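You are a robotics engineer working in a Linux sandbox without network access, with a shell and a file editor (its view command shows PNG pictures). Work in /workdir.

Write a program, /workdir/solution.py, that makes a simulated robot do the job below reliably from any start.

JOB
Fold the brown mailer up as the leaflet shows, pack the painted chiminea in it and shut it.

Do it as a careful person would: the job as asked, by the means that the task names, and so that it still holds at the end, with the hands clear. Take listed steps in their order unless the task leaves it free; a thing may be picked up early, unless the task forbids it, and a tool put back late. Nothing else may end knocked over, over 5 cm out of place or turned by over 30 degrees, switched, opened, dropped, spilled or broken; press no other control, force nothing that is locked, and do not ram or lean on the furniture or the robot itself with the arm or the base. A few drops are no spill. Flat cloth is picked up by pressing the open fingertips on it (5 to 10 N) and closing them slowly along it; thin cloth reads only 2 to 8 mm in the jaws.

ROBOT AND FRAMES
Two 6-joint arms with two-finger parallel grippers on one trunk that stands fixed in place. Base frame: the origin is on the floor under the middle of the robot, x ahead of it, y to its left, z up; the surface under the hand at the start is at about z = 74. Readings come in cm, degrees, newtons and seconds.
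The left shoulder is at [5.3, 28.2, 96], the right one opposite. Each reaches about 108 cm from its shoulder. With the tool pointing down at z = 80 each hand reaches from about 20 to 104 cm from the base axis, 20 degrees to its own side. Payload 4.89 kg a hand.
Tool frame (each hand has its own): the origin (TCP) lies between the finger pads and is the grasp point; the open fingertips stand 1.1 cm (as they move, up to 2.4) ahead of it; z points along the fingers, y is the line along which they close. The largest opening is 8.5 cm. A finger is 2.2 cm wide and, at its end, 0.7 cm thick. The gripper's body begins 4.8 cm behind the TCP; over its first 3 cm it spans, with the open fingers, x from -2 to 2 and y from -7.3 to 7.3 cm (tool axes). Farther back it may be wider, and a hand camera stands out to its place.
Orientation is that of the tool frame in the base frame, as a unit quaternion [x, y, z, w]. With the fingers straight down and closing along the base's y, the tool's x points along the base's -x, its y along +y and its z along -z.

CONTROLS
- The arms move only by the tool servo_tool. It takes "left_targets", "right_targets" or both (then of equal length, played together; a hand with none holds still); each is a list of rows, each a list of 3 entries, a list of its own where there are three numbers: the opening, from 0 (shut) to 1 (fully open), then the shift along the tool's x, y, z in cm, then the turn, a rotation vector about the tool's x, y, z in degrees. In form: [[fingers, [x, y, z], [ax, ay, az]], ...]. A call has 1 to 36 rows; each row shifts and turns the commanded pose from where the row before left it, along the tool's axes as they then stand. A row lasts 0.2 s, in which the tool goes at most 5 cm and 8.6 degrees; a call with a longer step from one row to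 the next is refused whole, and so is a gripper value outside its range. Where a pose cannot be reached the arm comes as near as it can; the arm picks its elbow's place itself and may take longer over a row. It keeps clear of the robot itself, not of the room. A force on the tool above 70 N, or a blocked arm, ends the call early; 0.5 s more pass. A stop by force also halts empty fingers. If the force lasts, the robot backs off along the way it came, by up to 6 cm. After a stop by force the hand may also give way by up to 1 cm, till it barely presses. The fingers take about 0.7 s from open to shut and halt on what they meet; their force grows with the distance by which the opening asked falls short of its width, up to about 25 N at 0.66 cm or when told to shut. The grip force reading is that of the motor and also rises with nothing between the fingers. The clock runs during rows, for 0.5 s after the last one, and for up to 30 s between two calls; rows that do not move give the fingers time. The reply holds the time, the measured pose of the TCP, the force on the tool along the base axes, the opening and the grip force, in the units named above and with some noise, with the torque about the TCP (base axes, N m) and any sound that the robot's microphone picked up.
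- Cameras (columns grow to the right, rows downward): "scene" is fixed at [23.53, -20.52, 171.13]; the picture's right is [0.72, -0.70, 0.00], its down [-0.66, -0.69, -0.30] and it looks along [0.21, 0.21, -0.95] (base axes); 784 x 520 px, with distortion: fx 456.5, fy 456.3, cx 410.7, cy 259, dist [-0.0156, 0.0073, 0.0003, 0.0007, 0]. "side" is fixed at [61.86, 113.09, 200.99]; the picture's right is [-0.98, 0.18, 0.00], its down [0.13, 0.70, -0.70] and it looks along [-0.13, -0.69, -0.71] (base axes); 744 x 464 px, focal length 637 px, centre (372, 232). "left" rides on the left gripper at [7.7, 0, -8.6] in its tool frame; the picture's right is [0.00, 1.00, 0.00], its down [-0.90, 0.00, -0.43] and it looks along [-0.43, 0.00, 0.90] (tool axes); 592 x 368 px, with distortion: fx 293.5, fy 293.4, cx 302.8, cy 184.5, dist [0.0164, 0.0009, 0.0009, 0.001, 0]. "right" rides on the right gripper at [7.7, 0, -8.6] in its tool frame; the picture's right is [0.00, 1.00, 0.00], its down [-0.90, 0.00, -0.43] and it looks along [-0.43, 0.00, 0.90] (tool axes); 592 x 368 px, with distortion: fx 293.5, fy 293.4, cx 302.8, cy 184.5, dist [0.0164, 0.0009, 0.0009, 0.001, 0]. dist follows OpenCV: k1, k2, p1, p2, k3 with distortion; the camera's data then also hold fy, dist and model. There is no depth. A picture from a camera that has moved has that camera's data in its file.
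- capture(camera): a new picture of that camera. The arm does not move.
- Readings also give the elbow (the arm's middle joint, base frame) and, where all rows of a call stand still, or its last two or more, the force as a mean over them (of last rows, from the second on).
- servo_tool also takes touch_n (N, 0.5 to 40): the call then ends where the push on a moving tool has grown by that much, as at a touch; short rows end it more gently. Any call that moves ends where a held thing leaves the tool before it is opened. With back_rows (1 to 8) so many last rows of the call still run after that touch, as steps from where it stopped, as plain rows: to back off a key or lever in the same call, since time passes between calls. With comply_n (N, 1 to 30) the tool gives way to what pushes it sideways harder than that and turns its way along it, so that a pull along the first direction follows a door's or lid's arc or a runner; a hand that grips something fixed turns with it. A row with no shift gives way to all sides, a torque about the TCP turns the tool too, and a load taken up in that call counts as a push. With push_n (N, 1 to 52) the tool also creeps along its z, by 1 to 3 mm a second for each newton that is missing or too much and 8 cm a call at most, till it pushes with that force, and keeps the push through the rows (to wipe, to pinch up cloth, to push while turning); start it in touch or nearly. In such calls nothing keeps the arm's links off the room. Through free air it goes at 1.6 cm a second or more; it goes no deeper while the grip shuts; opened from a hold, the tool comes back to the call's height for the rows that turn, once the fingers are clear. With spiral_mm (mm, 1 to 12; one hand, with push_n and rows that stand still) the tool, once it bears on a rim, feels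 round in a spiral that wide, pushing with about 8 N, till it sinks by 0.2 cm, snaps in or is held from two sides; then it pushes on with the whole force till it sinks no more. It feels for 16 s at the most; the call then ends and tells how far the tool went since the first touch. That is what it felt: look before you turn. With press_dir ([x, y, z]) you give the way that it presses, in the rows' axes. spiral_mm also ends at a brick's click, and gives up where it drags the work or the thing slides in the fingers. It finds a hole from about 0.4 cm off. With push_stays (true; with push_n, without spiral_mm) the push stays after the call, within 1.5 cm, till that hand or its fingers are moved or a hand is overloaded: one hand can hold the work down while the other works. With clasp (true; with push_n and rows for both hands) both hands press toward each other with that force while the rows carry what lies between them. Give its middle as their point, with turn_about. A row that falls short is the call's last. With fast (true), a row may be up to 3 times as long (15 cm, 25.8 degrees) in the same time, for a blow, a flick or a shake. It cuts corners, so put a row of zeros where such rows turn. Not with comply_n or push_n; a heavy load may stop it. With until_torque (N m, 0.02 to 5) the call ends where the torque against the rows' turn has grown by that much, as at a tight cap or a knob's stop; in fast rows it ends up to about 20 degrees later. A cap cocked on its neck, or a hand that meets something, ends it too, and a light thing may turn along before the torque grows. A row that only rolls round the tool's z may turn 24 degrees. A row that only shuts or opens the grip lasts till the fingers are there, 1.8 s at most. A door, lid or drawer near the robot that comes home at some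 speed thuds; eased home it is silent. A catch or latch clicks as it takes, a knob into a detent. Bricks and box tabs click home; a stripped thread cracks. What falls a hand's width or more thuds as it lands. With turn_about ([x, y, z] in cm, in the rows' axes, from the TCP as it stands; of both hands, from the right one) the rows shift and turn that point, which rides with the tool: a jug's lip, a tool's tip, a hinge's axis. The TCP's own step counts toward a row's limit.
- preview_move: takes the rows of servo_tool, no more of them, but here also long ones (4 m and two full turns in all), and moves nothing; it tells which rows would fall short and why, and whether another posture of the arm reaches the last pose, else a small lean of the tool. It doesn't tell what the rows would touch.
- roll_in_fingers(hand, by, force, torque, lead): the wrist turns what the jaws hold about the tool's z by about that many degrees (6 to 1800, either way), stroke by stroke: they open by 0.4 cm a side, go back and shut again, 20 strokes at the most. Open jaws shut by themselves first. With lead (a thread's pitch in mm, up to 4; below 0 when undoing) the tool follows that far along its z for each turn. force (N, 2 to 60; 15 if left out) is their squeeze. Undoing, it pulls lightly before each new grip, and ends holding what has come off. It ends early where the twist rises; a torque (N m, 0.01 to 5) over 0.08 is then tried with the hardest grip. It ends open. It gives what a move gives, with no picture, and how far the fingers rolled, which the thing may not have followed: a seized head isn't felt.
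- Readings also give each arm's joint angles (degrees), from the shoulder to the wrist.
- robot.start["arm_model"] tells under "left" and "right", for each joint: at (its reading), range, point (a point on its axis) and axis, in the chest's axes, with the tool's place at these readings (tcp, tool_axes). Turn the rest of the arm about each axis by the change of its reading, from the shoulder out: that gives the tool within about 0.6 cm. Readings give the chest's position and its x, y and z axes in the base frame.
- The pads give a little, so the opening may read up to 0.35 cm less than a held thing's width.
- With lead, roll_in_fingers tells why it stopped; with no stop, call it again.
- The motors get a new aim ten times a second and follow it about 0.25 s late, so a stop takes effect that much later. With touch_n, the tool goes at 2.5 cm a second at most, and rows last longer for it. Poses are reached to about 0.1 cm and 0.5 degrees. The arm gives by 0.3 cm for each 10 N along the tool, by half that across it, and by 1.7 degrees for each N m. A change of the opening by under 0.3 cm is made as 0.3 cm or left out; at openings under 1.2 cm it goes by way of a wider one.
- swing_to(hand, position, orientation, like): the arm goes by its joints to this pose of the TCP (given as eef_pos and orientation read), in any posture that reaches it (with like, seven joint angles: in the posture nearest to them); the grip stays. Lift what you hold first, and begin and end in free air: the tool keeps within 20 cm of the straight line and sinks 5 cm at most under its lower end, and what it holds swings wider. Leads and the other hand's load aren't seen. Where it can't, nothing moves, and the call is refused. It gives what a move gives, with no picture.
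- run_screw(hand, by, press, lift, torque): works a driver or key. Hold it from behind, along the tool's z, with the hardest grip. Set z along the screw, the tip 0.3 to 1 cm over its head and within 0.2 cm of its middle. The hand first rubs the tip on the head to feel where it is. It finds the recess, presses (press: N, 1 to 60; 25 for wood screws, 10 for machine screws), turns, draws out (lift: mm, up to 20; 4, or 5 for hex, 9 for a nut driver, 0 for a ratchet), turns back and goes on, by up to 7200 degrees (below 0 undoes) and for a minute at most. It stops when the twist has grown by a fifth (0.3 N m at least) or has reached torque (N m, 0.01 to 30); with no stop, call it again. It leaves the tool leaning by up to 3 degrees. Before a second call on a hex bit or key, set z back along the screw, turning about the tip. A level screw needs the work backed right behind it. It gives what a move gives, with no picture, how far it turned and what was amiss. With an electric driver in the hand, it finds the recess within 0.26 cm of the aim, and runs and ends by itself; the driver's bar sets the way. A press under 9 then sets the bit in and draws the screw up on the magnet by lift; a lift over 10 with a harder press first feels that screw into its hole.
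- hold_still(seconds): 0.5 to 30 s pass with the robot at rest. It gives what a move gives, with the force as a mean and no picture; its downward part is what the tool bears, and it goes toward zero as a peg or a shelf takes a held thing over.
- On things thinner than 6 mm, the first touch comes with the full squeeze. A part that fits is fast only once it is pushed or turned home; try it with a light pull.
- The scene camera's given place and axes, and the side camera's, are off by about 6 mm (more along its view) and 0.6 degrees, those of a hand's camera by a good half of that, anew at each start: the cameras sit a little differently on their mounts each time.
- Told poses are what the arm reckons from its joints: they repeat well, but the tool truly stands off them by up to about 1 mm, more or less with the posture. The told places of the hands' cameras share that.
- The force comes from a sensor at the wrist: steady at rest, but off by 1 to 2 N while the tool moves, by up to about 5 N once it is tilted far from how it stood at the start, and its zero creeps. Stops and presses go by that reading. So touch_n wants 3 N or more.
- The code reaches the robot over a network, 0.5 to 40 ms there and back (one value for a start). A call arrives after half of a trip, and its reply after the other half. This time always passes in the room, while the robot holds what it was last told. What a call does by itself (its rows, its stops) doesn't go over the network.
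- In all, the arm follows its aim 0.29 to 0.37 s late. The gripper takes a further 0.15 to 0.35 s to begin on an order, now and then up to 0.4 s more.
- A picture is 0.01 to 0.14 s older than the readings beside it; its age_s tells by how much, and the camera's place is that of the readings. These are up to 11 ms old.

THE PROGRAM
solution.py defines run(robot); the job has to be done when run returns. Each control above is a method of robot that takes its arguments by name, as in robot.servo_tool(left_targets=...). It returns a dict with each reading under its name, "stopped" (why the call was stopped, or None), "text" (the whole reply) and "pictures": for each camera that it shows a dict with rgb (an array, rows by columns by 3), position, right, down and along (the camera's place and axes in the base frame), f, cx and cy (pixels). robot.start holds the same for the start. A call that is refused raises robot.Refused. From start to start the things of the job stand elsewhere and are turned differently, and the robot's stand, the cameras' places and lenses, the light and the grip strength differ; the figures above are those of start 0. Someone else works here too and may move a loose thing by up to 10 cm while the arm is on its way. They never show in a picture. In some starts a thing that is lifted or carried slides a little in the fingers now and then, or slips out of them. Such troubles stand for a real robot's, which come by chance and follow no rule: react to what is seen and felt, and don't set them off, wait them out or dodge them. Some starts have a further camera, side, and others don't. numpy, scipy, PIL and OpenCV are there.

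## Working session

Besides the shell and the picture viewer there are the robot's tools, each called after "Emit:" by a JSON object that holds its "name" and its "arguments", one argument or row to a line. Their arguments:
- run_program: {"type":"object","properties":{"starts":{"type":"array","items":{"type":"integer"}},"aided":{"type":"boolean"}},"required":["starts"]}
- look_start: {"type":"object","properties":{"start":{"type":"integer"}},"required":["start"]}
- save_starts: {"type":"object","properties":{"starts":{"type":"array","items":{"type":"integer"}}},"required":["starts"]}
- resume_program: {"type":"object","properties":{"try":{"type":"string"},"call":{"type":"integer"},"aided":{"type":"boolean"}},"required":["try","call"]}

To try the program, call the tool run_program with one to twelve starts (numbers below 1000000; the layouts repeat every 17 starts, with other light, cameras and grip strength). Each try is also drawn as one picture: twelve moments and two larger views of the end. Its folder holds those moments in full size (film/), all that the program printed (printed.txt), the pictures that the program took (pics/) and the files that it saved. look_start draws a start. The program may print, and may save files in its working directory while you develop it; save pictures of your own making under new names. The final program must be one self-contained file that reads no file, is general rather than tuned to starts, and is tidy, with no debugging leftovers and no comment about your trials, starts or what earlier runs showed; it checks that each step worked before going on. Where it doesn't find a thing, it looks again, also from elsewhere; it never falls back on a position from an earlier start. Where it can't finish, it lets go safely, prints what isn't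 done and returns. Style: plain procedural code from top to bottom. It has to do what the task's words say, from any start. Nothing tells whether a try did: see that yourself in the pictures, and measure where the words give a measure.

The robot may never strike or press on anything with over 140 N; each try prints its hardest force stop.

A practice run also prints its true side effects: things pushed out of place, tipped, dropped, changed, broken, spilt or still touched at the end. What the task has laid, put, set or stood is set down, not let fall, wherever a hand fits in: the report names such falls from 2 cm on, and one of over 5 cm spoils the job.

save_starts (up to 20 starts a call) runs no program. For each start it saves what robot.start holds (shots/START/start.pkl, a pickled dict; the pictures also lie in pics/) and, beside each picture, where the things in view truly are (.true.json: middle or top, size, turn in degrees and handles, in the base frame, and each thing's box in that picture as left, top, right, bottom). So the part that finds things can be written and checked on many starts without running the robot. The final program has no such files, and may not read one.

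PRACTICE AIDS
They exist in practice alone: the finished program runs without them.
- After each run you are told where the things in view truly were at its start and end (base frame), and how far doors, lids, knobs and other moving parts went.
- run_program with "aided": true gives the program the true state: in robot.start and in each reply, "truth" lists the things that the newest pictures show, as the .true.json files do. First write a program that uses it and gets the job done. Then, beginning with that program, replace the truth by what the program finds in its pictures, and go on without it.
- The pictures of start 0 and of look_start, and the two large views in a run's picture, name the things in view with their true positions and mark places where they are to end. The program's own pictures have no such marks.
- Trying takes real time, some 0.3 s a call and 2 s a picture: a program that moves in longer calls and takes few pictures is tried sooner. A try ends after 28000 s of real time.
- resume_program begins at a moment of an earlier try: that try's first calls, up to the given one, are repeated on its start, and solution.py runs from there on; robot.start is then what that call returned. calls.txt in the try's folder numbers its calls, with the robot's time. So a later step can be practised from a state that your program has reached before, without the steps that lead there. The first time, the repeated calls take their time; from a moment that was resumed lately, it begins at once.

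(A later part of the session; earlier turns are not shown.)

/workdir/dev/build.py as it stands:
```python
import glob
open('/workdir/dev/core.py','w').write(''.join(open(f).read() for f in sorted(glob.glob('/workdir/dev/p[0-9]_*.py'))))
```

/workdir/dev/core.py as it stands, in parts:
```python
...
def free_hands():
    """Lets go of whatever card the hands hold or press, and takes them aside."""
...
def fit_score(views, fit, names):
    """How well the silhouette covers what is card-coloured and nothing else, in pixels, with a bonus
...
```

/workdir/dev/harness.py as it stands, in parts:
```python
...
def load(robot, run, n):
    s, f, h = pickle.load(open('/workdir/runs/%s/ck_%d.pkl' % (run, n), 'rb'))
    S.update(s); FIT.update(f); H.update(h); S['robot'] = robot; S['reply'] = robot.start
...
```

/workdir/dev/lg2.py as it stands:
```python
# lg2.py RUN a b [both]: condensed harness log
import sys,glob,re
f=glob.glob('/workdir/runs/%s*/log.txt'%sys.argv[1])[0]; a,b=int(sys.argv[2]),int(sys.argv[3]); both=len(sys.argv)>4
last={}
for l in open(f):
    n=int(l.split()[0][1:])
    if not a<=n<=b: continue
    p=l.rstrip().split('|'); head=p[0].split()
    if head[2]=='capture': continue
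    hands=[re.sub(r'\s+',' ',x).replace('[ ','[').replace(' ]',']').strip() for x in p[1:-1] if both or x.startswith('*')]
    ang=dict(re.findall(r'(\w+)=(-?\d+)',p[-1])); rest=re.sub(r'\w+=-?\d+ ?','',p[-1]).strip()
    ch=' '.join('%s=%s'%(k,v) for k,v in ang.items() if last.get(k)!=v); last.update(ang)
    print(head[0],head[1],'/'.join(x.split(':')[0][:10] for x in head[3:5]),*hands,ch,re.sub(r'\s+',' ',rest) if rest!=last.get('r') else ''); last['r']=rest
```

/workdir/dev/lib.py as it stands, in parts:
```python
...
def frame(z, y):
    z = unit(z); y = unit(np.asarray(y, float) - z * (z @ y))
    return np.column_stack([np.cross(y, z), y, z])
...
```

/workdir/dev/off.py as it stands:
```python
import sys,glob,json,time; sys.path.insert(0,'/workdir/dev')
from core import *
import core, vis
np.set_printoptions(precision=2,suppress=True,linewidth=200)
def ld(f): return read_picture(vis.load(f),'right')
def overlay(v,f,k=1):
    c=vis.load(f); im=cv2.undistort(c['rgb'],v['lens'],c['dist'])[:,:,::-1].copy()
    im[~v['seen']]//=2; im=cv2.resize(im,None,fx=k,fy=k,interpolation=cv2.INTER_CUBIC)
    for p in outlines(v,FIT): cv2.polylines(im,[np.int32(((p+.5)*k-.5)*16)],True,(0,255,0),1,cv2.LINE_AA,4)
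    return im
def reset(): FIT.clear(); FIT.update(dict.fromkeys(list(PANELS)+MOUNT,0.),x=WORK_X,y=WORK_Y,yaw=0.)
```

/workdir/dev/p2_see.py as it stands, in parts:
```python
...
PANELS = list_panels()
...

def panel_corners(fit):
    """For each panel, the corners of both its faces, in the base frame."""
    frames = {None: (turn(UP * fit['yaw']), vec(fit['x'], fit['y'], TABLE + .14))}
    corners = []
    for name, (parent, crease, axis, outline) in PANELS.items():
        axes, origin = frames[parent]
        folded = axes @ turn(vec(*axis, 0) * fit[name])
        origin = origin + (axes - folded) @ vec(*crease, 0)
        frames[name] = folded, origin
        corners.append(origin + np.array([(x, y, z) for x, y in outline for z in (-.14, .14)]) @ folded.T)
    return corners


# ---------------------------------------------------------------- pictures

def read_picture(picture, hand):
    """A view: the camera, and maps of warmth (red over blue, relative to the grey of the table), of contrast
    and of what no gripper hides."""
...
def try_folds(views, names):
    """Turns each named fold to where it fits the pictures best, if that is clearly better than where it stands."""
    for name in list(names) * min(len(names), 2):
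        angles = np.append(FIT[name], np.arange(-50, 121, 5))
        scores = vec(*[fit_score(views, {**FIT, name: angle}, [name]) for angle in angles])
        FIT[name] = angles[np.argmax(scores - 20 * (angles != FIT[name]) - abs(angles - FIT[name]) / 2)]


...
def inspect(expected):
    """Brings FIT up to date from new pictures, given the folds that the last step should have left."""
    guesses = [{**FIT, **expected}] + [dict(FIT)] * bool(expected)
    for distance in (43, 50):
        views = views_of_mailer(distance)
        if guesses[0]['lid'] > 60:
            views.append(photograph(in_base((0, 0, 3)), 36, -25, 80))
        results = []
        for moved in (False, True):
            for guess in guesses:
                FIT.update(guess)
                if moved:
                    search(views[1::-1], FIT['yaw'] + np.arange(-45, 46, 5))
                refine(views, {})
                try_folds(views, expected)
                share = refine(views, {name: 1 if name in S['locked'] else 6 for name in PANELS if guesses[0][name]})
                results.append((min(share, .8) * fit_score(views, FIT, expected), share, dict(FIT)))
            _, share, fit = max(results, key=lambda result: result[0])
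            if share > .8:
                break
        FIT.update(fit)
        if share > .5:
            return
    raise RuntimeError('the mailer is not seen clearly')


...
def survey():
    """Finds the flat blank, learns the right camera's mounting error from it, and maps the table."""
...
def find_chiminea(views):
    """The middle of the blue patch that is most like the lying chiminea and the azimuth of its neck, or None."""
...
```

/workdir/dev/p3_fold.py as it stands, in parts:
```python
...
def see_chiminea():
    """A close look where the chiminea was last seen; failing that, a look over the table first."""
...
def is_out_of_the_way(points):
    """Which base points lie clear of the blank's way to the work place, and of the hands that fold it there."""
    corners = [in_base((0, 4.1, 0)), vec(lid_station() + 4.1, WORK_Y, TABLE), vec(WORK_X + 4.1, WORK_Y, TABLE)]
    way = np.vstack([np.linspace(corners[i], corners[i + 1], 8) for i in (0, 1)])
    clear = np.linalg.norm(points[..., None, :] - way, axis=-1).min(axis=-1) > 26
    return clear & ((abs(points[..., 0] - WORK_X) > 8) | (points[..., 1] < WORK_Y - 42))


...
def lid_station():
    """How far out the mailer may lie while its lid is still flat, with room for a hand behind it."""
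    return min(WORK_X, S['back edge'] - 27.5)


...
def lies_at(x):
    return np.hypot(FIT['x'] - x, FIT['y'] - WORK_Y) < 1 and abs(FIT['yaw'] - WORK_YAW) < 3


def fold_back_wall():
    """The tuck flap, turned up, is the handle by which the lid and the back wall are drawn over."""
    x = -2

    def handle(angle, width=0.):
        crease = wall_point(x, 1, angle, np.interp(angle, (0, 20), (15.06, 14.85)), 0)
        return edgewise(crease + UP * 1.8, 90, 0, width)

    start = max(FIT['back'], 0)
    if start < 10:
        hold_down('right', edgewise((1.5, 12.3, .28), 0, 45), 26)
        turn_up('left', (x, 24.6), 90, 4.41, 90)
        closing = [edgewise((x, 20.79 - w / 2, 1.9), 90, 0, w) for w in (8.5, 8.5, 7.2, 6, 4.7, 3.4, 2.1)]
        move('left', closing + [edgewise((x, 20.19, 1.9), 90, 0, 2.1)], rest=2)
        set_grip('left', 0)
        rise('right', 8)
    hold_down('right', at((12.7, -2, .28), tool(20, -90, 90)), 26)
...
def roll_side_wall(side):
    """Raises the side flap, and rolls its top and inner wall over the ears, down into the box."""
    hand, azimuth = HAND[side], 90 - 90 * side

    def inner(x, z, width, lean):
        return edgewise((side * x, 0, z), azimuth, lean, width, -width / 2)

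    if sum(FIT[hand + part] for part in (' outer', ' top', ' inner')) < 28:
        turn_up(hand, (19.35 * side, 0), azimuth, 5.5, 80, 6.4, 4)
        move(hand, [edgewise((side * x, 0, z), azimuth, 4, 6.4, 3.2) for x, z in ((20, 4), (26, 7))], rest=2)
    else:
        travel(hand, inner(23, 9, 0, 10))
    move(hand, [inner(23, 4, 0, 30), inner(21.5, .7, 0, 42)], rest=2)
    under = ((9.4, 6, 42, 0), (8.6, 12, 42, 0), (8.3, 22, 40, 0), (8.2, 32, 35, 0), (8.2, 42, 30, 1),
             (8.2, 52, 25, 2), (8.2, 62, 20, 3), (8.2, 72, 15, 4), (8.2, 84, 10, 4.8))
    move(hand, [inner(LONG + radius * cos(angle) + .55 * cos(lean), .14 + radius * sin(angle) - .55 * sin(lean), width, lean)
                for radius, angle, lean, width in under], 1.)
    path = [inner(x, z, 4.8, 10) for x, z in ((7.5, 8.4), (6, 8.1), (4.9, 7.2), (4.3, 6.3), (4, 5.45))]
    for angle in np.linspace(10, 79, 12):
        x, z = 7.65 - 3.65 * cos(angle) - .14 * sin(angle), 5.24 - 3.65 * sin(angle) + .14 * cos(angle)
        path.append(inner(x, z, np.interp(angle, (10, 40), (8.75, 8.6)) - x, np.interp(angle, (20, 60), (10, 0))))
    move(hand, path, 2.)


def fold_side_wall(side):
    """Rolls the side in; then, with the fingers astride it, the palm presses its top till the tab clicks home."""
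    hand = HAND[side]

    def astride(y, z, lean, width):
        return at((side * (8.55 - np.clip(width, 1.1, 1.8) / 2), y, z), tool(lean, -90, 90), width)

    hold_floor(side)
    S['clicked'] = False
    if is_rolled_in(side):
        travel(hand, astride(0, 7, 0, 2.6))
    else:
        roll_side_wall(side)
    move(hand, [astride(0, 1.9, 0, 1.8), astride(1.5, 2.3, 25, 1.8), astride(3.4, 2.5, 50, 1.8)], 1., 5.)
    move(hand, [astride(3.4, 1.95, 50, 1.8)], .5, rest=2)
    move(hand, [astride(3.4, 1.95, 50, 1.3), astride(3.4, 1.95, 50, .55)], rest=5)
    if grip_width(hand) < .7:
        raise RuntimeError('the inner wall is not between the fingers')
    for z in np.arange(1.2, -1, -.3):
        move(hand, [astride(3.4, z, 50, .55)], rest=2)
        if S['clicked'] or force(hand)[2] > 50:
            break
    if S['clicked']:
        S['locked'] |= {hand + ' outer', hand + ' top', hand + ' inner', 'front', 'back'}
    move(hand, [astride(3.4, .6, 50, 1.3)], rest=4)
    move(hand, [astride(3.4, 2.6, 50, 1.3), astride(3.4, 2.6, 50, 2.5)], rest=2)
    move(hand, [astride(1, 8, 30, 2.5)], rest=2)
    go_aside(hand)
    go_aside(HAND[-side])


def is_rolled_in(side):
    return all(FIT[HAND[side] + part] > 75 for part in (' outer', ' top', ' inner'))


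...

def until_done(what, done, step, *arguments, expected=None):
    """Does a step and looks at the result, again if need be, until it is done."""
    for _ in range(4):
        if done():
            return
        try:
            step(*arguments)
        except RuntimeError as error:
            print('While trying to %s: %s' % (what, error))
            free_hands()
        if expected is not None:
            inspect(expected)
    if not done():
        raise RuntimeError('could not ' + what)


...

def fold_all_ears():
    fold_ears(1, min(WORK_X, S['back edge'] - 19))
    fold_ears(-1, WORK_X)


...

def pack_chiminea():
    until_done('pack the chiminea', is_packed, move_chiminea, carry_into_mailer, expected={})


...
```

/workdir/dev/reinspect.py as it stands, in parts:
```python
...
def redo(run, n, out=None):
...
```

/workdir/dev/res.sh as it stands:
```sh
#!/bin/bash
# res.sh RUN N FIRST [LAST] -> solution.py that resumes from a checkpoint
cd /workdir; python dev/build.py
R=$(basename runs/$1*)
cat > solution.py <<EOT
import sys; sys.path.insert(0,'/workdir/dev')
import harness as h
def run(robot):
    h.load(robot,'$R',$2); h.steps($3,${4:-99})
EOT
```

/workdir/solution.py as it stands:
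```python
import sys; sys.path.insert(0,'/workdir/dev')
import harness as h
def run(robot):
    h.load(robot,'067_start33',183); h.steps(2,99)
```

```bash
cd /workdir && cat > /tmp/t4.py <<'EOF'
import sys; sys.path.insert(0,'/workdir/dev')
from reinspect import *
_r=core.refine
def refine(v,s):
    q=_r(v,s)
    if s: print('     %.3f %.0f %.0f'%(q,fit_score(v,FIT,[]),fit_score(v,FIT,E))," ".join("%s=%.0f"%("".join(w[0] for w in k.split()),FIT[k]) for k in PANELS if FIT[k]))
    return q
core.refine=refine
for r,n in (('066_start33',71),('066_start33',92),('066_start33',102),('066_start33',112),('067_start33',130),('067_start33',194)):
    E=pickle.load(open('runs/%s/pre_%d.pkl'%(r,n),'rb'))[1]; redo(r,n)
EOF
python /tmp/t4.py
```

```text
     0.989 59285 60202 f=96 rfe=-43 lfe=-44
     0.989 59285 60202 f=96 rfe=-43 lfe=-44
71 31.16 16.05 -78.87 f=96 rfe=-43 lfe=-44 1.0s
     0.972 59257 59748 f=90 b=8 l=-11 t=5 rfe=-43 rbe=-8 lfe=-43 lbe=-8
     0.988 59247 59721 f=90 b=1 l=-1 t=0 rfe=-43 rbe=-0 lfe=-43 lbe=-0
92 30.91 10.01 -89.72 f=90 b=8 l=-11 t=5 rfe=-43 rbe=-8 lfe=-43 lbe=-8 1.4s
     0.960 59264 59726 f=90 b=7 l=-10 t=5 rfe=-43 rbe=-8 lfe=-44 lbe=-8
     0.934 59248 59705 f=90 b=5 l=-11 t=21 rfe=-43 rbe=-4 lfe=-44 lbe=-5
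102 30.86 10.00 -89.78 f=90 b=7 l=-10 t=5 rfe=-43 rbe=-8 lfe=-44 lbe=-8 1.4s
     0.972 59554 60040 f=90 b=6 l=-9 t=4 rfe=-43 rbe=-8 lfe=-44 lbe=-5
     0.934 59529 60012 f=90 b=4 l=-11 t=21 rfe=-43 rbe=-4 lfe=-44 lbe=-4
112 30.79 9.98 -89.74 f=90 b=6 l=-9 t=4 rfe=-43 rbe=-8 lfe=-44 lbe=-5 1.4s
     0.982 55306 56252 f=90 b=95 l=-20 t=4 rfe=-44 rbe=-45 lfe=-43 lbe=-45
     0.979 55301 56210 f=90 b=94 l=-19 t=4 rfe=-44 rbe=-46 lfe=-42 lbe=-46
130 31.01 10.15 -89.36 f=90 b=95 l=-20 t=4 rfe=-44 rbe=-45 lfe=-43 lbe=-45 1.4s
     0.929 55670 56007 f=88 b=85 l=-21 t=5 rfe=90 rbe=94 lfe=-44 lbe=93
     0.929 55670 56013 f=88 b=85 l=-21 t=5 rfe=95 rbe=94 lfe=-44 lbe=93
194 46.22 10.00 -90.15 f=88 b=85 l=-21 t=5 rfe=95 rbe=94 lfe=-44 lbe=93 0.6s
```

```bash
cd /workdir && python - <<'EOF'
p='dev/p2_see.py'; s=open(p).read()
s=s.replace("min(share, .8) * fit_score","share * fit_score")
s=s.replace('''def panel_corners(fit):
    """For each panel, the corners of both its faces, in the base frame."""''','''def panel_corners(fit):
    """For each panel, the corners of both its faces, in the base frame."""''')
s=s.replace('''

# ---------------------------------------------------------------- pictures
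''','''

def height_of(name):
    """How high the top of a panel stands over the table."""
    return panel_corners(FIT)[list(PANELS).index(name)][:, 2].max() - TABLE


# ---------------------------------------------------------------- pictures
''')
open(p,'w').write(s)
p='dev/p3_fold.py'; s=open(p).read()
s=s.replace("start = max(FIT['back'], 0)","start = max(FIT['back'] + FIT['lid'] * DEEP / (HIGH + DEEP), 0)")
s=s.replace("if sum(FIT[hand + part] for part in (' outer', ' top', ' inner')) < 28:","if height_of(hand + ' inner') < 2.8:")
open(p,'w').write(s)
EOF
dev/res.sh 067 183 2
```

```text
(no output)
```

Emit:
{"name": "resume_program", "arguments": {
  "try": "067_start33",
  "call": 183,
  "aided": true
}}

```text
start 33: the program ran to its end; ended at 877 s after 178 calls; force stops 0; side effects: none; picture: runs/068_start33/film.png
truly, at the start (base frame, cm): brown mailer middle [30.9, 16.0, 74.1], turned -79.0 degrees; painted chiminea middle [38.6, -10.2, 75.3], turned -70.0 degrees; brown mailer inside top [31.3, 16.1, 74.3], turned -79.0 degrees; mailer leaflet middle [70.3, 26.6, 87.3], turned -94.0 degrees; brown mailer left lid wing middle [44.3, 27.7, 74.1], turned to 0.0 degrees (shut 90.0, open 0.0); brown mailer tuck flap middle [52.9, 20.2, 74.1], turned to -0.0 degrees (shut 90.0, open 0.0); brown mailer left back ear middle [36.4, 27.5, 74.1], turned to 0.0 degrees (shut 90.0, open 0.0); brown mailer right lid wing middle [47.6, 10.0, 74.1], turned to 0.0 degrees (shut 90.0, open 0.0); brown mailer lid middle [45.9, 18.8, 74.1], turned to -0.0 degrees (shut 90.0, open 0.0); brown mailer right back ear middle [40.2, 7.4, 74.1], turned to 0.0 degrees (shut 90.0, open 0.0); brown mailer right inner wall middle [33.9, -0.3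, 74.1], turned to 0.0 degrees (shut 90.0, open 0.0); brown mailer left inner wall middle [27.8, 32.3, 74.1], turned to -0.0 degrees (shut 90.0, open 0.0); brown mailer right wall top middle [33.4, 2.5, 74.1], turned to -0.0 degrees (shut 90.0, open 0.0); brown mailer left wall top middle [28.3, 29.6, 74.1], turned to -0.0 degrees (shut 90.0, open 0.0); brown mailer back wall middle [38.5, 17.5, 74.1], turned to -0.0 degrees (shut 90.0, open 0.0); brown mailer left outer wall middle [28.9, 26.7, 74.1], turned to -0.0 degrees (shut 90.0, open 0.0)
truly, at the end (base frame, cm): brown mailer middle [46.3, 9.9, 74.1], turned -90.0 degrees; painted chiminea middle [36.3, -17.1, 75.3], turned -71.0 degrees; brown mailer inside top [46.7, 9.9, 74.3], turned -90.0 degrees; brown mailer tuck flap middle [56.1, 9.9, 90.5], turned to 4.7 degrees (shut 90.0, open 0.0); brown mailer right lid wing middle [53.5, 0.9, 83.9], turned to -0.9 degrees (shut 90.0, open 0.0); brown mailer lid middle [53.5, 9.9, 83.9], turned to -21.8 degrees (shut 90.0, open 0.0); brown mailer right wall top middle [46.2, 1.9, 79.2], turned to 91.4 degrees (shut 90.0, open 0.0); brown mailer right outer wall middle [46.2, 1.6, 76.7], turned to 89.4 degrees (shut 90.0, open 0.0); brown mailer right front ear middle [43.3, 1.9, 76.6], turned to 89.4 degrees (shut 90.0, open 0.0); brown mailer right inner wall middle [46.2, 2.3, 76.8], turned to 87.8 degrees (shut 90.0, open 0.0); brown mailer front wall middle [41.1, 10.0, 76.7], turned to 89.1 degrees (shut 90.0, open 0.0); brown mailer left lid wing middle [53.6, 18.9, 83.9], turned to 0.1 degrees (shut 90.0, open 0.0); brown mailer back wall middle [51.5, 9.9, 76.7], turned to 89.0 degrees (shut 90.0, open 0.0); brown mailer left inner wall middle [46.4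, 26.5, 74.3], turned to -0.0 degrees (shut 90.0, open 0.0); brown mailer left wall top middle [46.4, 23.7, 74.2], turned to -0.0 degrees (shut 90.0, open 0.0); brown mailer left front ear middle [43.4, 17.8, 76.6], turned to 93.5 degrees (shut 90.0, open 0.0)
truly, parts that move: brown mailer left lid wing turns from 90 (shut) to 0 (open) degrees: 0 at the start, 0 to 0.2 on the way, 0.1 at the end; brown mailer tuck flap turns from 90 (shut) to 0 (open) degrees: -0 at the start, -37.1 to 89.5 on the way, 4.7 at the end; brown mailer left back ear turns from 90 (shut) to 0 (open) degrees: 0 at the start, -78.8 to 168.1 on the way, 94.7 at the end; brown mailer right lid wing turns from 90 (shut) to 0 (open) degrees: 0 at the start, -10.1 to 0.5 on the way, -0.9 at the end; brown mailer lid turns from 90 (shut) to 0 (open) degrees: -0 at the start, -45.8 to 8.6 on the way, -21.8 at the end; brown mailer right back ear turns from 90 (shut) to 0 (open) degrees: 0 at the start, -78.8 to 170.5 on the way, 89.4 at the end; brown mailer right inner wall turns from 90 (shut) to 0 (open) degrees: 0 at the start, 0 to 130.4 on the way, 87.8 at the end; brown mailer left inner wall turns from 90 (shut) to 0 (open) degrees: -0 at the start, -0 to -0 on the way, -0 at the end
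FAILED could not lock the right wall
```

```bash
cd /workdir && cat runs/068_start33/dev.txt | cut -c1-260; python dev/lg2.py 068 215 275
```

```text
   moved 187 brown mailer [46.2, 10.0, 74.2] -> [39.5, 10.0, 74.2] -90.0 0
193 t=470 slide the mailer into place (39.7 10.0 -90.2) sh0.96 err [ 0.03 -0.15] -0.0 F=90/90 B=85/85 L=-22/-22 Rbe=94/96 Fmax 2
   moved 197 brown mailer [39.6, 10.0, 74.2] -> [45.9, 9.9, 74.2] -90.0 0
203 t=495 slide the mailer into place (46.1 9.9 -90.0) sh0.93 err [ 0.02 -0.19] -0.0 F=90/90 B=85/85 L=-22/-22 Fmax 1
218 t=539 fold the right front ear (46.1 9.9 -90.0) sh0.93 err [-0.01 -0.18] -0.2 F=88/87 B=84/85 L=-21/-22 Rfe=95/94 Fmax 21
232 t=578 fold the left front ear (46.1 9.9 -90.0) sh0.93 err [-0.01 -0.15] 0.0 F=89/87 B=84/85 L=-21/-22 Lfe=90/94 Fmax 20
   #260 ['roll_side_wall:868', 'fold_side_wall:883'] stopped in row 18 (right hand): the held thing left the tool; the commanded pose is now the measured one
   #267 ['fold_side_wall:890', 'until_done:1018'] heard: click
276 t=674 lock the right wall (46.3 9.9 -90.3) sh0.93 err [ 0.02 -0.16] -0.1 F=89/89 B=86/89 L=-17/-22 T=2/5 Lfe=90/94 Rfe=95/89 Rbe=96/89 Ro=90/89 Rt=91/89 Ri=70/90 Fmax 28
304 t=741 lock the right wall (46.4 9.9 -90.4) sh0.94 err [ 0.   -0.17] -0.1 F=90/89 B=87/89 L=-19/-22 Lfe=90/94 Rfe=95/89 Rbe=96/89 Ro=90/89 Rt=91/93 Ri=70/86 Fmax 55
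332 t=809 lock the right wall (46.4 9.9 -90.4) sh0.95 err [-0.02 -0.17] -0.1 F=90/89 B=88/89 L=-20/-22 Lfe=90/94 Rfe=95/89 Rbe=96/89 Ro=90/89 Rt=91/93 Ri=70/86 Fmax 52
361 t=877 lock the right wall (46.5 9.9 -90.4) sh0.94 err [ 0.   -0.17] -0.1 F=90/89 B=88/89 L=-21/-22 Lfe=90/94 Rfe=95/89 Rbe=96/89 Ro=91/89 Rt=91/91 Ri=70/88 Fmax 58
>> 361 FAILED could not lock the right wall
#215 t=534 travel/photograph *r [-10.64 -3. 28.78] F[-0.6 -0.6 0.1] w8.47 F=87 B=85 L=-22 T=5 Lfe=-44 Lbe=95 Rfe=94 Rbe=96 box [ 0. -0.1] 0 t0
#217 t=539 travel/photograph *r [10.6 -2.8 29.04] F[0.2 -0.6 0.3] w8.47  
#219 t=542 travel/hold_down *r [1.55 -1.39 6.84] F[0.2 -0.4 0.4] w0.00  
#220 t=545 feel_for/hold_down *r [1.49 -1.28 1.57] F[-0. -0.9 0.8] w0.00  
#221 t=547 feel_for/hold_down *r [1.45 -1.22 0.77] F[-0.2 -0.8 0.9] w0.00  box [-0.1 -0.1] 0 t0 stopped in row 8 (right hand): the force on the to
#222 t=549 hold_down/hold_floor *r [1.46 -1.19 0.75] F[2.2 -4.2 16.9] w0.00  box [-0.1 -0.1] 0 t0
#223 t=552 travel/fold_ear *l [-16.94 -11.54 4.51] F[3.1 1. -0.2] w0.00  
#224 t=557 fold_ear/until_done *l [-4.82 -3.14 0.92] F[2.8 1.3 0.8] w0.00 F=89 Lfe=166 
#225 t=559 until_done/fold_ears  
#226 t=561 fold_ear/until_done *l [-6.8 -1.2 8.41] F[3.2 -0. -0.] w0.00 F=87 Lfe=94 
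#227 t=564 go_aside/fold_ear *l [-35.97 -4.1 21.73] F[0.3 0.3 0.2] w0.00  
#228 t=569 go_aside/fold_ear *r [29.85 -4.31 20.92] F[0.1 -1. 0.4] w0.00  
#229 t=573 travel/photograph *r [-10.64 -2.84 28.87] F[-0.8 -0.8 0.5] w8.50  
#231 t=578 travel/photograph *r [10.63 -2.79 29.01] F[0.2 -1. 0.1] w8.50  
#233 t=583 go_aside/hold_floor *r [30.04 -4.2 22.9] F[0.5 -0.9 -0.1] w8.50  
#234 t=587 travel/hold_down *l [-1.5 -1.3 6.85] F[2. 1.3 -0.1] w0.00  
#235 t=590 feel_for/hold_down *l [-1.52 -1.29 1.49] F[2.1 0.4 0.] w0.00  
#236 t=592 feel_for/hold_down *l [-1.51 -1.27 0.76] F[1.3 0.7 0.5] w0.00  box [-0.1 -0.1] 0 t0 stopped in row 8 (left hand): the force on the too
#237 t=594 hold_down/hold_floor *l [-1.49 -1.25 0.69] F[1.1 -3.2 18.4] w0.00  box [-0.1 -0.1] 0 t0
#238 t=597 travel/turn_up *r [17.02 -0.11 1.45] F[-0.2 -0.7 0.3] w6.44  
#239 t=600 feel_for/turn_up *r [17.01 -0.06 0.24] F[-0.1 -0.8 0.6] w6.44  box [-0.1 -0.1] 0 t0 stopped in row 11 (right hand): the force on the t
#240 t=601 turn_up/roll_side_ *r [16.74 0.04 0.27] F[1.9 -1.7 3.] w6.47  box [-0.1 -0.1] 0 t0
#241 t=602 turn_up/roll_side_ *r [16.56 0.05 0.27] F[1.9 -1.2 3.5] w6.47  
#242 t=604 turn_up/roll_side_ *r [16.27 0.05 0.26] F[2.1 -0.7 3.2] w6.47  
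#243 t=605 turn_up/roll_side_ *r [16.09 0.06 0.26] F[2. -1. 3.6] w6.47  
#244 t=606 turn_up/roll_side_ *r [15.98 0.05 0.23] F[4.1 -1. 3.4] w6.51  
#245 t=608 turn_up/roll_side_ *r [15.95 0.05 0.22] F[6. -1.6 3.7] w6.54  
#246 t=610 turn_up/roll_side_ *r [14.84 0.08 3.45] F[8.5 -0.9 3.9] w6.65 Rt=15 Ri=22 
#247 t=612 turn_up/roll_side_ *r [17.07 0.05 0.51] F[-0.1 -0.7 0.4] w6.44 Ri=6 
#248 t=613 turn_up/roll_side_ *r [16.78 0.11 0.25] F[2.1 -0.6 3.2] w6.47  
#249 t=614 turn_up/roll_side_ *r [16.47 0.04 0.26] F[2.2 -1.2 3.9] w6.47  
#250 t=616 turn_up/roll_side_ *r [16.31 0.07 0.26] F[2.7 -0.9 3.9] w6.51  
#251 t=617 turn_up/roll_side_ *r [16.14 0.08 0.26] F[2.4 -0.7 3.9] w6.51  box [-0.1 -0. ] 0 t0
#252 t=619 turn_up/roll_side_ *r [15.97 0.08 0.24] F[2.1 -1. 4.] w6.51  
#253 t=620 turn_up/roll_side_ *r [15.91 0.08 0.22] F[4.5 0.7 3.5] w6.54  
#254 t=622 turn_up/roll_side_ *r [15.88 0.08 0.21] F[6.3 -1.7 4.1] w6.61  
#255 t=624 turn_up/roll_side_ *r [14. 0.1 3.99] F[3.9 -0.6 1.5] w6.51 Rt=16 Ri=35 
#256 t=626 turn_up/roll_side_ *r [11.75 0.09 4.14] F[2.2 -1.2 1.2] w6.47 Ro=8 Ri=54 
#257 t=628 roll_side_/fold_side_ *r [22.81 0.05 7.19] F[0.6 -0.9 0.5] w6.44 Rt=4 Ri=24 
#258 t=631 roll_side_/fold_side_ *r [21.49 0.02 0.65] F[0.2 -0.3 0.9] w0.00  
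#259 t=635 roll_side_/fold_side_ *r [12.13 0.04 7.86] F[1.4 -0.2 1.9] w4.83 Ro=62 Rt=13 Ri=46 
#260 t=640 roll_side_/fold_side_ *r [7.67 0.09 1.87] F[-0.9 -0.2 3.] w1.47 Rfe=90 Rbe=90 Ro=91 Rt=40 Ri=129 box [-0.1 -0. ] 0 t0 stopped in row 18 (right hand): the held thing lef
#261 t=641 roll_side_/fold_side_ *r [7.68 0. 1.74] F[-3. 0.2 2.3] w1.89 Ro=90 Rt=37 box [-0.1 -0. ] 0 t0
#262 t=644 fold_side_/until_done *r [7.56 3.3 2.62] F[0.2 -1.6 2.7] w1.89 Rt=33 Ri=130 
#263 t=646 fold_side_/until_done *r [7.59 3.4 2.14] F[-0.1 -0.3 4.] w1.85 Rt=36 Ri=129 
#264 t=648 fold_side_/until_done *r [8.05 3.39 1.99] F[1.4 1.2 2.7] w0.91 F=88 B=86 Rt=58 Ri=121 box [ 0. -0.] 0 t0
#265 t=650 fold_side_/until_done *r [8.05 3.42 1.93] F[5.5 -1. 19.7] w0.91 Rt=60 Ri=119 
#266 t=651 fold_side_/until_done *r [8.06 3.38 1.81] F[4.9 1.8 24.8] w0.91 Rt=66 Ri=114 
#267 t=652 fold_side_/until_done *r [8.06 3.4 1.63] F[5.7 -1.3 27.2] w0.94 F=89 B=88 Rfe=89 Rbe=89 Rt=83 Ri=98 
#268 t=654 fold_side_/until_done *r [7.88 3.33 1.4] F[3.9 -0.5 24.3] w1.29 B=89 Rfe=90 Rbe=90 Rt=92 Ri=88 
#269 t=655 fold_side_/until_done *r [7.68 3.36 2.59] F[2.6 0.3 1.4] w2.48 Rfe=89 Rbe=89 Ro=89 Rt=89 Ri=90 
#270 t=657 fold_side_/until_done *r [7.71 1. 8.03] F[1.8 -0.2 0.4] w2.48  
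#271 t=660 go_aside/fold_side_ *r [29.98 -4.1 21.58] F[0.8 -1.6 0.4] w2.48  
#272 t=665 go_aside/fold_side_ *l [-35.93 -4.13 21.03] F[0.3 0.4 -0.3] w0.00  
#273 t=669 travel/photograph *r [-10.62 -2.82 28.95] F[-0.2 -0.9 0.5] w8.50  
#275 t=674 travel/photograph *r [10.58 -2.94 28.91] F[-0.1 -0.7 0.1] w8.50  
```

```bash
cd /workdir && python - <<'EOF'
p='dev/p2_see.py'; s=open(p).read()
s=s.replace("try_folds(views, expected)","try_folds(views, [name for name in expected if name not in S['locked']])")
s=s.replace("for name in list(names) * min(len(names), 2):","for name in names * min(len(names), 2):")
open(p,'w').write(s)
p='dev/p3_fold.py'; s=open(p).read()
s=s.replace("""        S['locked'] |= {hand + ' outer', hand + ' top', hand + ' inner', 'front', 'back'}
""","""        locked = {**rolled_in(hand), 'front': 89, 'back': 89}
        S['locked'] |= set(locked)
        FIT.update(locked)
""")
s=s.replace("""def is_rolled_in(side):
    return all(FIT[HAND[side] + part] > 75 for part in (' outer', ' top', ' inner'))
""","""def rolled_in(hand):
    return {hand + ' outer': 89, hand + ' top': 91, hand + ' inner': 88}


def is_rolled_in(hand):
    return FIT[hand + ' outer'] > 75 and FIT[hand + ' top'] + FIT[hand + ' inner'] > 140
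""")
s=s.replace("if is_rolled_in(side):","if is_rolled_in(hand):")
old=s[s.index('def until_done'):s.index('def pack_chiminea')]
new='''def until_done(what, done, step, *arguments, station=None, expected=None):
    """Does a step, with the mailer at its station, and looks at the result; again if need be, until it is done."""
    for _ in range(4):
        if done():
            return
        if station:
            until_done('slide the mailer into place', lambda: lies_at(station), slide_mailer, station, expected={})
        try:
            step(*arguments)
        except RuntimeError as error:
            print('While trying to %s: %s' % (what, error))
            free_hands()
        if expected is not None:
            inspect(expected)
    if not done():
        raise RuntimeError('could not ' + what)


def clear_the_way():
    S['chiminea'] = find_chiminea(survey())
    until_done('lay the chiminea aside', lambda: is_out_of_the_way(see_chiminea()[0]), move_chiminea, carry_aside)
    inspect({})


def raise_walls():
    until_done('fold the front wall', lambda: FIT['front'] > 85, fold_front_wall,
               expected={'front': 95, 'left front ear': -45, 'right front ear': -45})
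    until_done('fold the back wall', lambda: FIT['back'] > 85, fold_back_wall, station=lid_station(),
               expected={'back': 95, 'lid': -20, 'tuck': 5, 'left back ear': -45, 'right back ear': -45})


def fold_ears():
    for end, wall, station in ((1, 'back', min(WORK_X, S['back edge'] - 19)), (-1, 'front', WORK_X)):
        for side, hand in HAND.items():
            name = '%s %s ear' % (hand, wall)
            until_done('fold the ' + name, lambda: FIT[name] > 60, fold_ear, side, end, station=station, expected={name: 92})


def fold_side_walls():
    for side, hand in HAND.items():
        until_done('lock the %s wall' % hand, lambda: hand + ' inner' in S['locked'], fold_side_wall, side,
                   station=WORK_X, expected=rolled_in(hand))


'''
s=s.replace(old,new).replace('fold_all_ears','fold_ears')
open(p,'w').write(s)
EOF
dev/res.sh 068 232 2
```

```text
(no output)
```

Emit:
{"name": "resume_program", "arguments": {
  "try": "068_start33",
  "call": 232,
  "aided": true
}}

```text
start 33: the program ran to its end; ended at 1028 s after 191 calls; force stops 0; side effects: none; picture: runs/069_start33/film.png
truly, at the start (base frame, cm): brown mailer middle [30.9, 16.0, 74.1], turned -79.0 degrees; painted chiminea middle [38.6, -10.2, 75.3], turned -70.0 degrees; brown mailer inside top [31.3, 16.1, 74.3], turned -79.0 degrees; mailer leaflet middle [70.3, 26.6, 87.3], turned -94.0 degrees; brown mailer left lid wing middle [44.3, 27.7, 74.1], turned to 0.0 degrees (shut 90.0, open 0.0); brown mailer tuck flap middle [52.9, 20.2, 74.1], turned to -0.0 degrees (shut 90.0, open 0.0); brown mailer left back ear middle [36.4, 27.5, 74.1], turned to 0.0 degrees (shut 90.0, open 0.0); brown mailer right lid wing middle [47.6, 10.0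, 74.1], turned to 0.0 degrees (shut 90.0, open 0.0); brown mailer lid middle [45.9, 18.8, 74.1], turned to -0.0 degrees (shut 90.0, open 0.0); brown mailer right back ear middle [40.2, 7.4, 74.1], turned to 0.0 degrees (shut 90.0, open 0.0); brown mailer right inner wall middle [33.9, -0.3, 74.1], turned to 0.0 degrees (shut 90.0, open 0.0); brown mailer left inner wall middle [27.8, 32.3, 74.1], turned to -0.0 degrees (shut 90.0, open 0.0); brown mailer right wall top middle [33.4, 2.5, 74.1], turned to -0.0 degrees (shut 90.0, open 0.0); brown mailer left wall top middle [28.3, 29.6, 74.1], turned to -0.0 degrees (shut 90.0, open 0.0); brown mailer back wall middle [38.5, 17.5, 74.1], turned to -0.0 degrees (shut 90.0, open 0.0); brown mailer left outer wall middle [28.9, 26.7, 74.1], turned to -0.0 degrees (shut 90.0, open 0.0)
truly, at the end (base frame, cm): brown mailer middle [46.9, 10.1, 74.1], turned -91.0 degrees; painted chiminea middle [45.8, 9.9, 75.6], turned 0.0 degrees; brown mailer inside top [47.3, 10.1, 74.3], turned -91.0 degrees; brown mailer right wall top middle [46.7, 2.1, 79.3], turned to 89.4 degrees (shut 90.0, open 0.0); brown mailer right lid wing middle [46.4, 3.0, 79.3], turned to 92.5 degrees (shut 90.0, open 0.0); brown mailer right outer wall middle [46.7, 1.8, 76.7], turned to 89.4 degrees (shut 90.0, open 0.0); brown mailer right inner wall middle [46.8, 2.5, 76.8], turned to 89.8 degrees (shut 90.0, open 0.0); cap block middle [30.0, -38.0, 75.5], turned -90.0 degrees; idle roller middle [41.1, -43.5, 76.2], turned -179.0 degrees; drive roller middle [48.1, -44.5, 76.2], turned 179.0 degrees; roller rest middle [44.5, -43.5, 74.6], turned -90.0 degrees; brown mailer left wall top middle [47.1, 18.1, 79.3], turned to 90.3 degrees (shut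 90.0, open 0.0); brown mailer left lid wing middle [46.7, 17.2, 79.3], turned to 95.3 degrees (shut 90.0, open 0.0); brown mailer tuck flap middle [42.3, 10.2, 80.5], turned to 102.5 degrees (shut 90.0, open 0.0); spacer block middle [30.0, -44.0, 75.8], turned -90.0 degrees; brown mailer lid middle [47.3, 10.1, 81.0], turned to 68.6 degrees (shut 90.0, open 0.0)
truly, parts that move: brown mailer left lid wing turns from 90 (shut) to 0 (open) degrees: 0 at the start, 0 to 169 on the way, 95.3 at the end; brown mailer tuck flap turns from 90 (shut) to 0 (open) degrees: -0 at the start, -0.2 to 114.3 on the way, 102.5 at the end; brown mailer left back ear turns from 90 (shut) to 0 (open) degrees: 0 at the start, 0 to 94.9 on the way, 89.4 at the end; brown mailer right lid wing turns from 90 (shut) to 0 (open) degrees: 0 at the start, -1.1 to 164 on the way, 92.5 at the end; brown mailer lid turns from 90 (shut) to 0 (open) degrees: -0 at the start, -22.1 to 70.6 on the way, 68.6 at the end; brown mailer right back ear turns from 90 (shut) to 0 (open) degrees: 0 at the start, 0 to 96.4 on the way, 89.4 at the end; brown mailer right inner wall turns from 90 (shut) to 0 (open) degrees: 0 at the start, 0 to 132.8 on the way, 89.8 at the end; brown mailer left inner wall turns from 90 (shut) to 0 (open) degrees: -0 at the start, -0 to 135 on the way, 88.9 at the end
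While trying to shut the lid: the lid does not go down freely
```

```bash
cd /workdir && cat runs/069_start33/dev.txt | cut -c1-220; python dev/lg2.py 069 392 425
```

```text
   #260 ['fold_side_wall:884', 'until_done:1026'] stopped in row 1 (right hand): the held thing left the tool; the commanded pose is now the measured one
   #266 ['fold_side_wall:890', 'until_done:1026'] heard: click
275 t=671 lock the right wall (46.3 10.0 -89.8) sh0.95 err [-0.01 -0.21] -0.2 F=89/89 B=89/89 L=-22/-22 Lfe=90/94 Rfe=95/89 Rbe=97/89 Ro=90/89 Rt=91/90 Ri=88/89 Fmax 26
   #302 ['fold_side_wall:884', 'until_done:1026'] stopped in row 8 (left hand): the held thing left the tool; the commanded pose is now the measured one
   #303 ['fold_side_wall:884', 'until_done:1026'] stopped in row 4 (left hand): the held thing left the tool; the commanded pose is now the measured one
   #309 ['fold_side_wall:890', 'until_done:1026'] heard: click
318 t=762 lock the left wall (46.6 10.0 -91.4) sh0.95 err [-0.01 -0.14] -0.6 F=90/89 B=89/89 L=-21/-22 Lbe=96/89 Lo=89/89 Lt=91/90 Li=88/89 Rfe=95/89 Rbe=97/89 Fmax 38
   chim 320 [ 36.58 -17.04] 19 err [-0.28 -0.06] 0 tilt 0
   chim 322 [ 36.55 -17.05] 19 err [-0.25 -0.05] 0 tilt 0
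   moved 326 painted chiminea [36.3, -17.1, 75.3] -> [45.8, 9.8, 76.8] -1.0 0
   moved 327 painted chiminea [45.8, 9.8, 76.8] -> [45.8, 9.8, 75.6] -1.0 0
334 t=800 pack the chiminea (46.5 10.0 -91.4) sh0.95 err [ 0.02 -0.06] -0.6 F=91/89 B=88/89 L=-21/-22 Lbe=96/89 Rfe=95/89 Rbe=97/89 Fmax 2
   chim 336 [46.03  9.87] 88 err [-0.23 -0.07] 1 tilt 0
355 t=854 fold the right wing (46.7 10.1 -91.7) sh0.98 err [ 0.03 -0.09] -0.3 F=91/90 B=89/90 L=-14/-16 Lbe=96/89 Rfe=95/89 Rbe=97/89 Rw=96/93 Fmax 4
372 t=898 fold the left wing (46.8 10.0 -91.4) sh1.00 err [ 0.   -0.08] -0.6 F=92/90 B=89/91 L=-11/-12 Lbe=96/89 Lw=97/95 Rfe=95/89 Rbe=97/89 Rw=97/92 Fmax 4
388 t=948 fold the tuck flap (47.0 10.0 -91.1) sh0.98 err [-0.02 -0.1 ] 0.1 F=92/90 B=89/90 L=-12/-13 T=52/53 Lbe=96/89 Rfe=95/89 Rbe=97/89 Rw=97/92 Fmax 16
>> 409 While trying to shut the lid: the lid does not go down freely
420 t=1019 shut the lid (47.0 10.1 -91.1) sh0.84 err [ 0.04 -0.15] 0.1 F=92/90 B=90/91 L=86/69 T=90/102 Lbe=96/89 Rfe=95/89 Rbe=97/89 Rw=97/92 Fmax 15
#392 t=961 feel_for/hold_down *l [-7.61 -1.05 5.65] F[3. 1.8 1.5] w0.00 F=90 B=90 L=-13 T=53 Lfe=89 Lbe=89 Lw=95 Lo=89 Lt=90 Li=89 Rw=92 Rt=90 Ri=90 box [-0.1 -0.1] 0 t0 stopped in row 10 (left hand): the force on the to
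#393 t=963 hold_down/hold_left_ *l [-7.63 -1.03 5.53] F[3. -0.5 11.5] w0.00  box [-0.1 -0.1] 0 t0
#394 t=967 travel/shut_lid *r [0.01 4.69 22.79] F[-0.5 -1.6 0.8] w8.19  
#395 t=970 shut_lid/until_done *r [-0.01 -1.86 12.89] F[-0.8 -0.5 2.2] w8.22 B=92 L=32 
#396 t=972 shut_lid/until_done *r [-0.01 -0.83 12.12] F[-0.8 -0. 0.8] w5.88 T=54 
#397 t=974 shut_lid/until_done *r [-0.03 -1.09 11.75] F[-0.5 -1.1 1.5] w5.53 L=35 T=60 
#398 t=975 shut_lid/until_done *r [-0.01 -1.53 11.08] F[-0.5 -1.2 1.9] w5.25 L=39 T=70 
#399 t=977 shut_lid/until_done *r [-0. -1.86 10.35] F[-1.2 -1.7 2.7] w4.97 L=44 T=78 
#400 t=978 shut_lid/until_done *r [0.04 -2. 9.68] F[-0.4 -3. 4.1] w4.65 B=91 L=48 T=90 
#401 t=980 shut_lid/until_done *r [0.03 -2.03 9.01] F[1.5 -3.5 4.4] w4.27 L=52 T=99 
#402 t=982 shut_lid/until_done *r [0.05 -2.12 8.61] F[-0. -4. 4.8] w3.88 L=55 T=107 
#403 t=983 shut_lid/until_done *r [0.01 -2.04 8.17] F[0.7 -3.9 4.7] w3.57 B=90 L=58 T=114 
#404 t=984 shut_lid/until_done *r [0.01 -2.25 7.64] F[1.4 -1.9 4.7] w3.60 L=62 Lw=97 Rfe=89 box [-0.1 0. ] 0 t0
#405 t=986 shut_lid/until_done *r [-0.02 -2.37 7.15] F[2.4 -1.6 5.2] w3.60 L=66 Lw=99 
#406 t=987 shut_lid/until_done *r [-0.04 -2.46 6.81] F[1.7 -1.5 5.9] w3.64 L=68 T=113 Lw=103 
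#407 t=988 shut_lid/until_done *r [-0.02 -3.35 6.35] F[1.3 0.5 4.4] w5.53 L=69 T=102 Lw=105 
#408 t=990 shut_lid/until_done *r [-0.04 -4. 6.42] F[1.7 3.4 6.6] w6.68 Lw=107 box [-0.1 -0.1] 0 t0
#409 t=992 shut_lid/until_done *r [-0.03 -4.19 6.63] F[2. 1.3 13.4] w6.72 L=71 Lw=109 
#410 t=995 set_grip/free_hands *r [-0.06 -4.28 7.33] F[0.8 -0.7 1.3] w8.29 L=70 Rt=89 
#411 t=998 free_hands/until_done *r [0.01 -5.04 21.24] F[0.7 -0.7 1.2] w8.29 B=91 
#412 t=1002 go_aside/free_hands *r [30. -4.3 22.77] F[0.4 -1.1 1.] w8.29 Lw=107 
#413 t=1004 free_hands/until_done *l [-10.83 -1.06 20.77] F[2.7 1.2 -0.] w0.00 L=69 Lw=95 
#414 t=1007 go_aside/free_hands *l [-35.84 -5.58 21.56] F[0.2 1.3 -0.1] w0.00 Rbe=89 Ro=89 
#415 t=1011 travel/photograph *r [-10.55 -3.16 28.92] F[-0.3 -1. 1.5] w8.29  
#417 t=1016 travel/photograph *r [10.57 -2.67 28.94] F[0.2 -1.1 1.3] w8.50  
#419 t=1019 travel/photograph *r [16.55 -2.63 20.36] F[0.6 -0.7 1.4] w8.50  
#421 t=1022 set_grip/free_hands *r [16.65 -2.68 20.36] F[0.6 -0.7 1.4] w8.50  box [ 0.1 -0.1] 0 t0
#422 t=1024 free_hands/steps *r [18.7 -2.99 25.85] F[0.5 -1.3 1.4] w8.50  
#423 t=1028 go_aside/free_hands *r [30.15 -4.37 22.94] F[0.3 -1.2 0.9] w8.50  
```

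```bash
cd /workdir && grep -n -A8 "def hold_top" dev/stages.py; grep -n -A26 "^def close" dev/stages.py | tail -30; python dev/reinspect.py 069 414; python - <<'EOF'
import cv2
a=cv2.imread('/tmp/a.png'); h=a.shape[0]//3
import numpy as np
cv2.imwrite('/tmp/a.png',np.hstack([a[i*h+100:(i+1)*h-60,200:700] for i in range(3)]))
EOF
```

```text
428:def hold_top(h, n=14):
429-    s = 1 if h == 'right' else -1; az = 90 - 90 * s
430-    hold(h, (s * 7.75, -1.), lean(40, az, side_roll(az)), n, z=5.38, top=12); show('top', [h])
431-def straddle(lam, tau, s1=3.5, s2=2.9, th=None, w=None, X=0., gap=0.):
432-    C = A(5.13, 5.24) + 9.95 * A(-cd(lam), sd(lam)); k = lam - tau
433-    P1 = C - s1 * A(-cd(lam), sd(lam)) + (.14 + gap) * A(sd(lam), cd(lam)); P2 = C + s2 * A(-cd(k), sd(k)) + .14 * A(sd(k), cd(k))
434-    e = P2 - P1
435-    if th is None: th = np.degrees(np.arctan2(e[1], -e[0]))
436-    if w is None: w = np.linalg.norm(e)
444:def close(v=False):
445-    h = 'right'
446-    first = [straddle(l, 55, th=th, w=8.2, gap=gp) for l, th, gp in ((105, 10, 2), (105, 10, .6), (95, 12, 0), (85, 16, 0), (75, 22, 0), (65, 28, 0), (54, 34, 0))]
447-    p = first[0]; move(right=[shifted(h, bd(0, -2, 7), 8.2 / 8.5)]); move(right=way(h, (p[0] + UP * 9, p[1], p[2])) + first, v=2.5, rest=1); show('54', [h])
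448-    move(right=[straddle(54, 55, th=34, w=5.8)], rest=4); show('jaws', [h])
449-    steps = [(52, 55), (48, 64), (44, 73), (40, 82), (36, 91), (33, 99), (30, 106), (27, 107), (24, 106), (21.5, 105)]
450-    for l, t in steps:
451-        move(right=[straddle(l, t)], v=1, w=4, rest=2); print(l, t, fbox(h), S['r']['right_grip_width'], raw('lid', 'tuck', 'Rw', 'Lw', 'F'))
452-    save('l'); cap('left')
453-    for l, th, w in ((21.5, -25, 5.5), (17, -15, 6.5), (12, -8, 6.5), (6, -3, 6.5), (0, 0, 6.5), (-3, 0, 6.5)):
454-        move(right=[straddle(l, 90, th=th, w=w)], v=1, w=4, rest=3); print(l, fbox(h), S['r']['right_grip_width'], raw('lid', 'tuck', 'Rw', 'Lw', 'F'))
455-    call('hold_still', seconds=15)
456-    move(right=[shifted(h, (0, 0, 8))], v=1, rest=2); show('off')
457:def close(top=118, secs=15):
458-    h = 'right'
459-    first = [straddle(l, 55, th=th, w=8.2, gap=gp) for l, th, gp in ((105, 10, 2), (105, 10, .6), (95, 12, 0), (85, 16, 0), (75, 22, 0), (65, 28, 0), (54, 34, 0))]
460-    p = first[0]; move(right=[shifted(h, bd(0, -2, 7), 8.2 / 8.5)]); move(right=way(h, (p[0] + UP * 9, p[1], p[2])) + first, v=2.5, rest=1); show('54', [h])
461-    move(right=[straddle(54, 55, th=34, w=5.8)], rest=4); show('jaws', [h])
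462-    steps = [(52, 55), (48, 66), (44, 78), (40, 90), (36, 100), (33, 110), (30, top), (26, top), (22, top), (19, top - 3)]
463-    for l, t in steps:
464-        move(right=[straddle(l, t, s2=2.6)], v=1, w=4, rest=2); print(l, t, fbox(h), S['r']['right_grip_width'], raw('lid', 'tuck', 'B', 'F'))
465-    save('l'); cap('left')
466-    for l, th, w in ((19, -25, 5.5), (15, -15, 6.5), (10, -8, 6.5), (5, -3, 6.5), (0, 0, 6.5), (-3, 0, 6.5)):
467-        move(right=[straddle(l, 90, th=th, w=w)], v=1, w=4, rest=3); print(l, fbox(h), S['r']['right_grip_width'], raw('lid', 'tuck', 'B', 'F'))
468-    call('hold_still', seconds=secs)
469-    move(right=[shifted(h, (0, 0, 8))], v=1, rest=2); show('off')
414 47.02 10.15 -91.13 f=92 b=90 l=86 t=90 rfe=95 rbe=97 rw=97 ro=90 rt=91 ri=88 lfe=90 lbe=96 lw=97 lo=90 lt=91 li=88 2.0s
```

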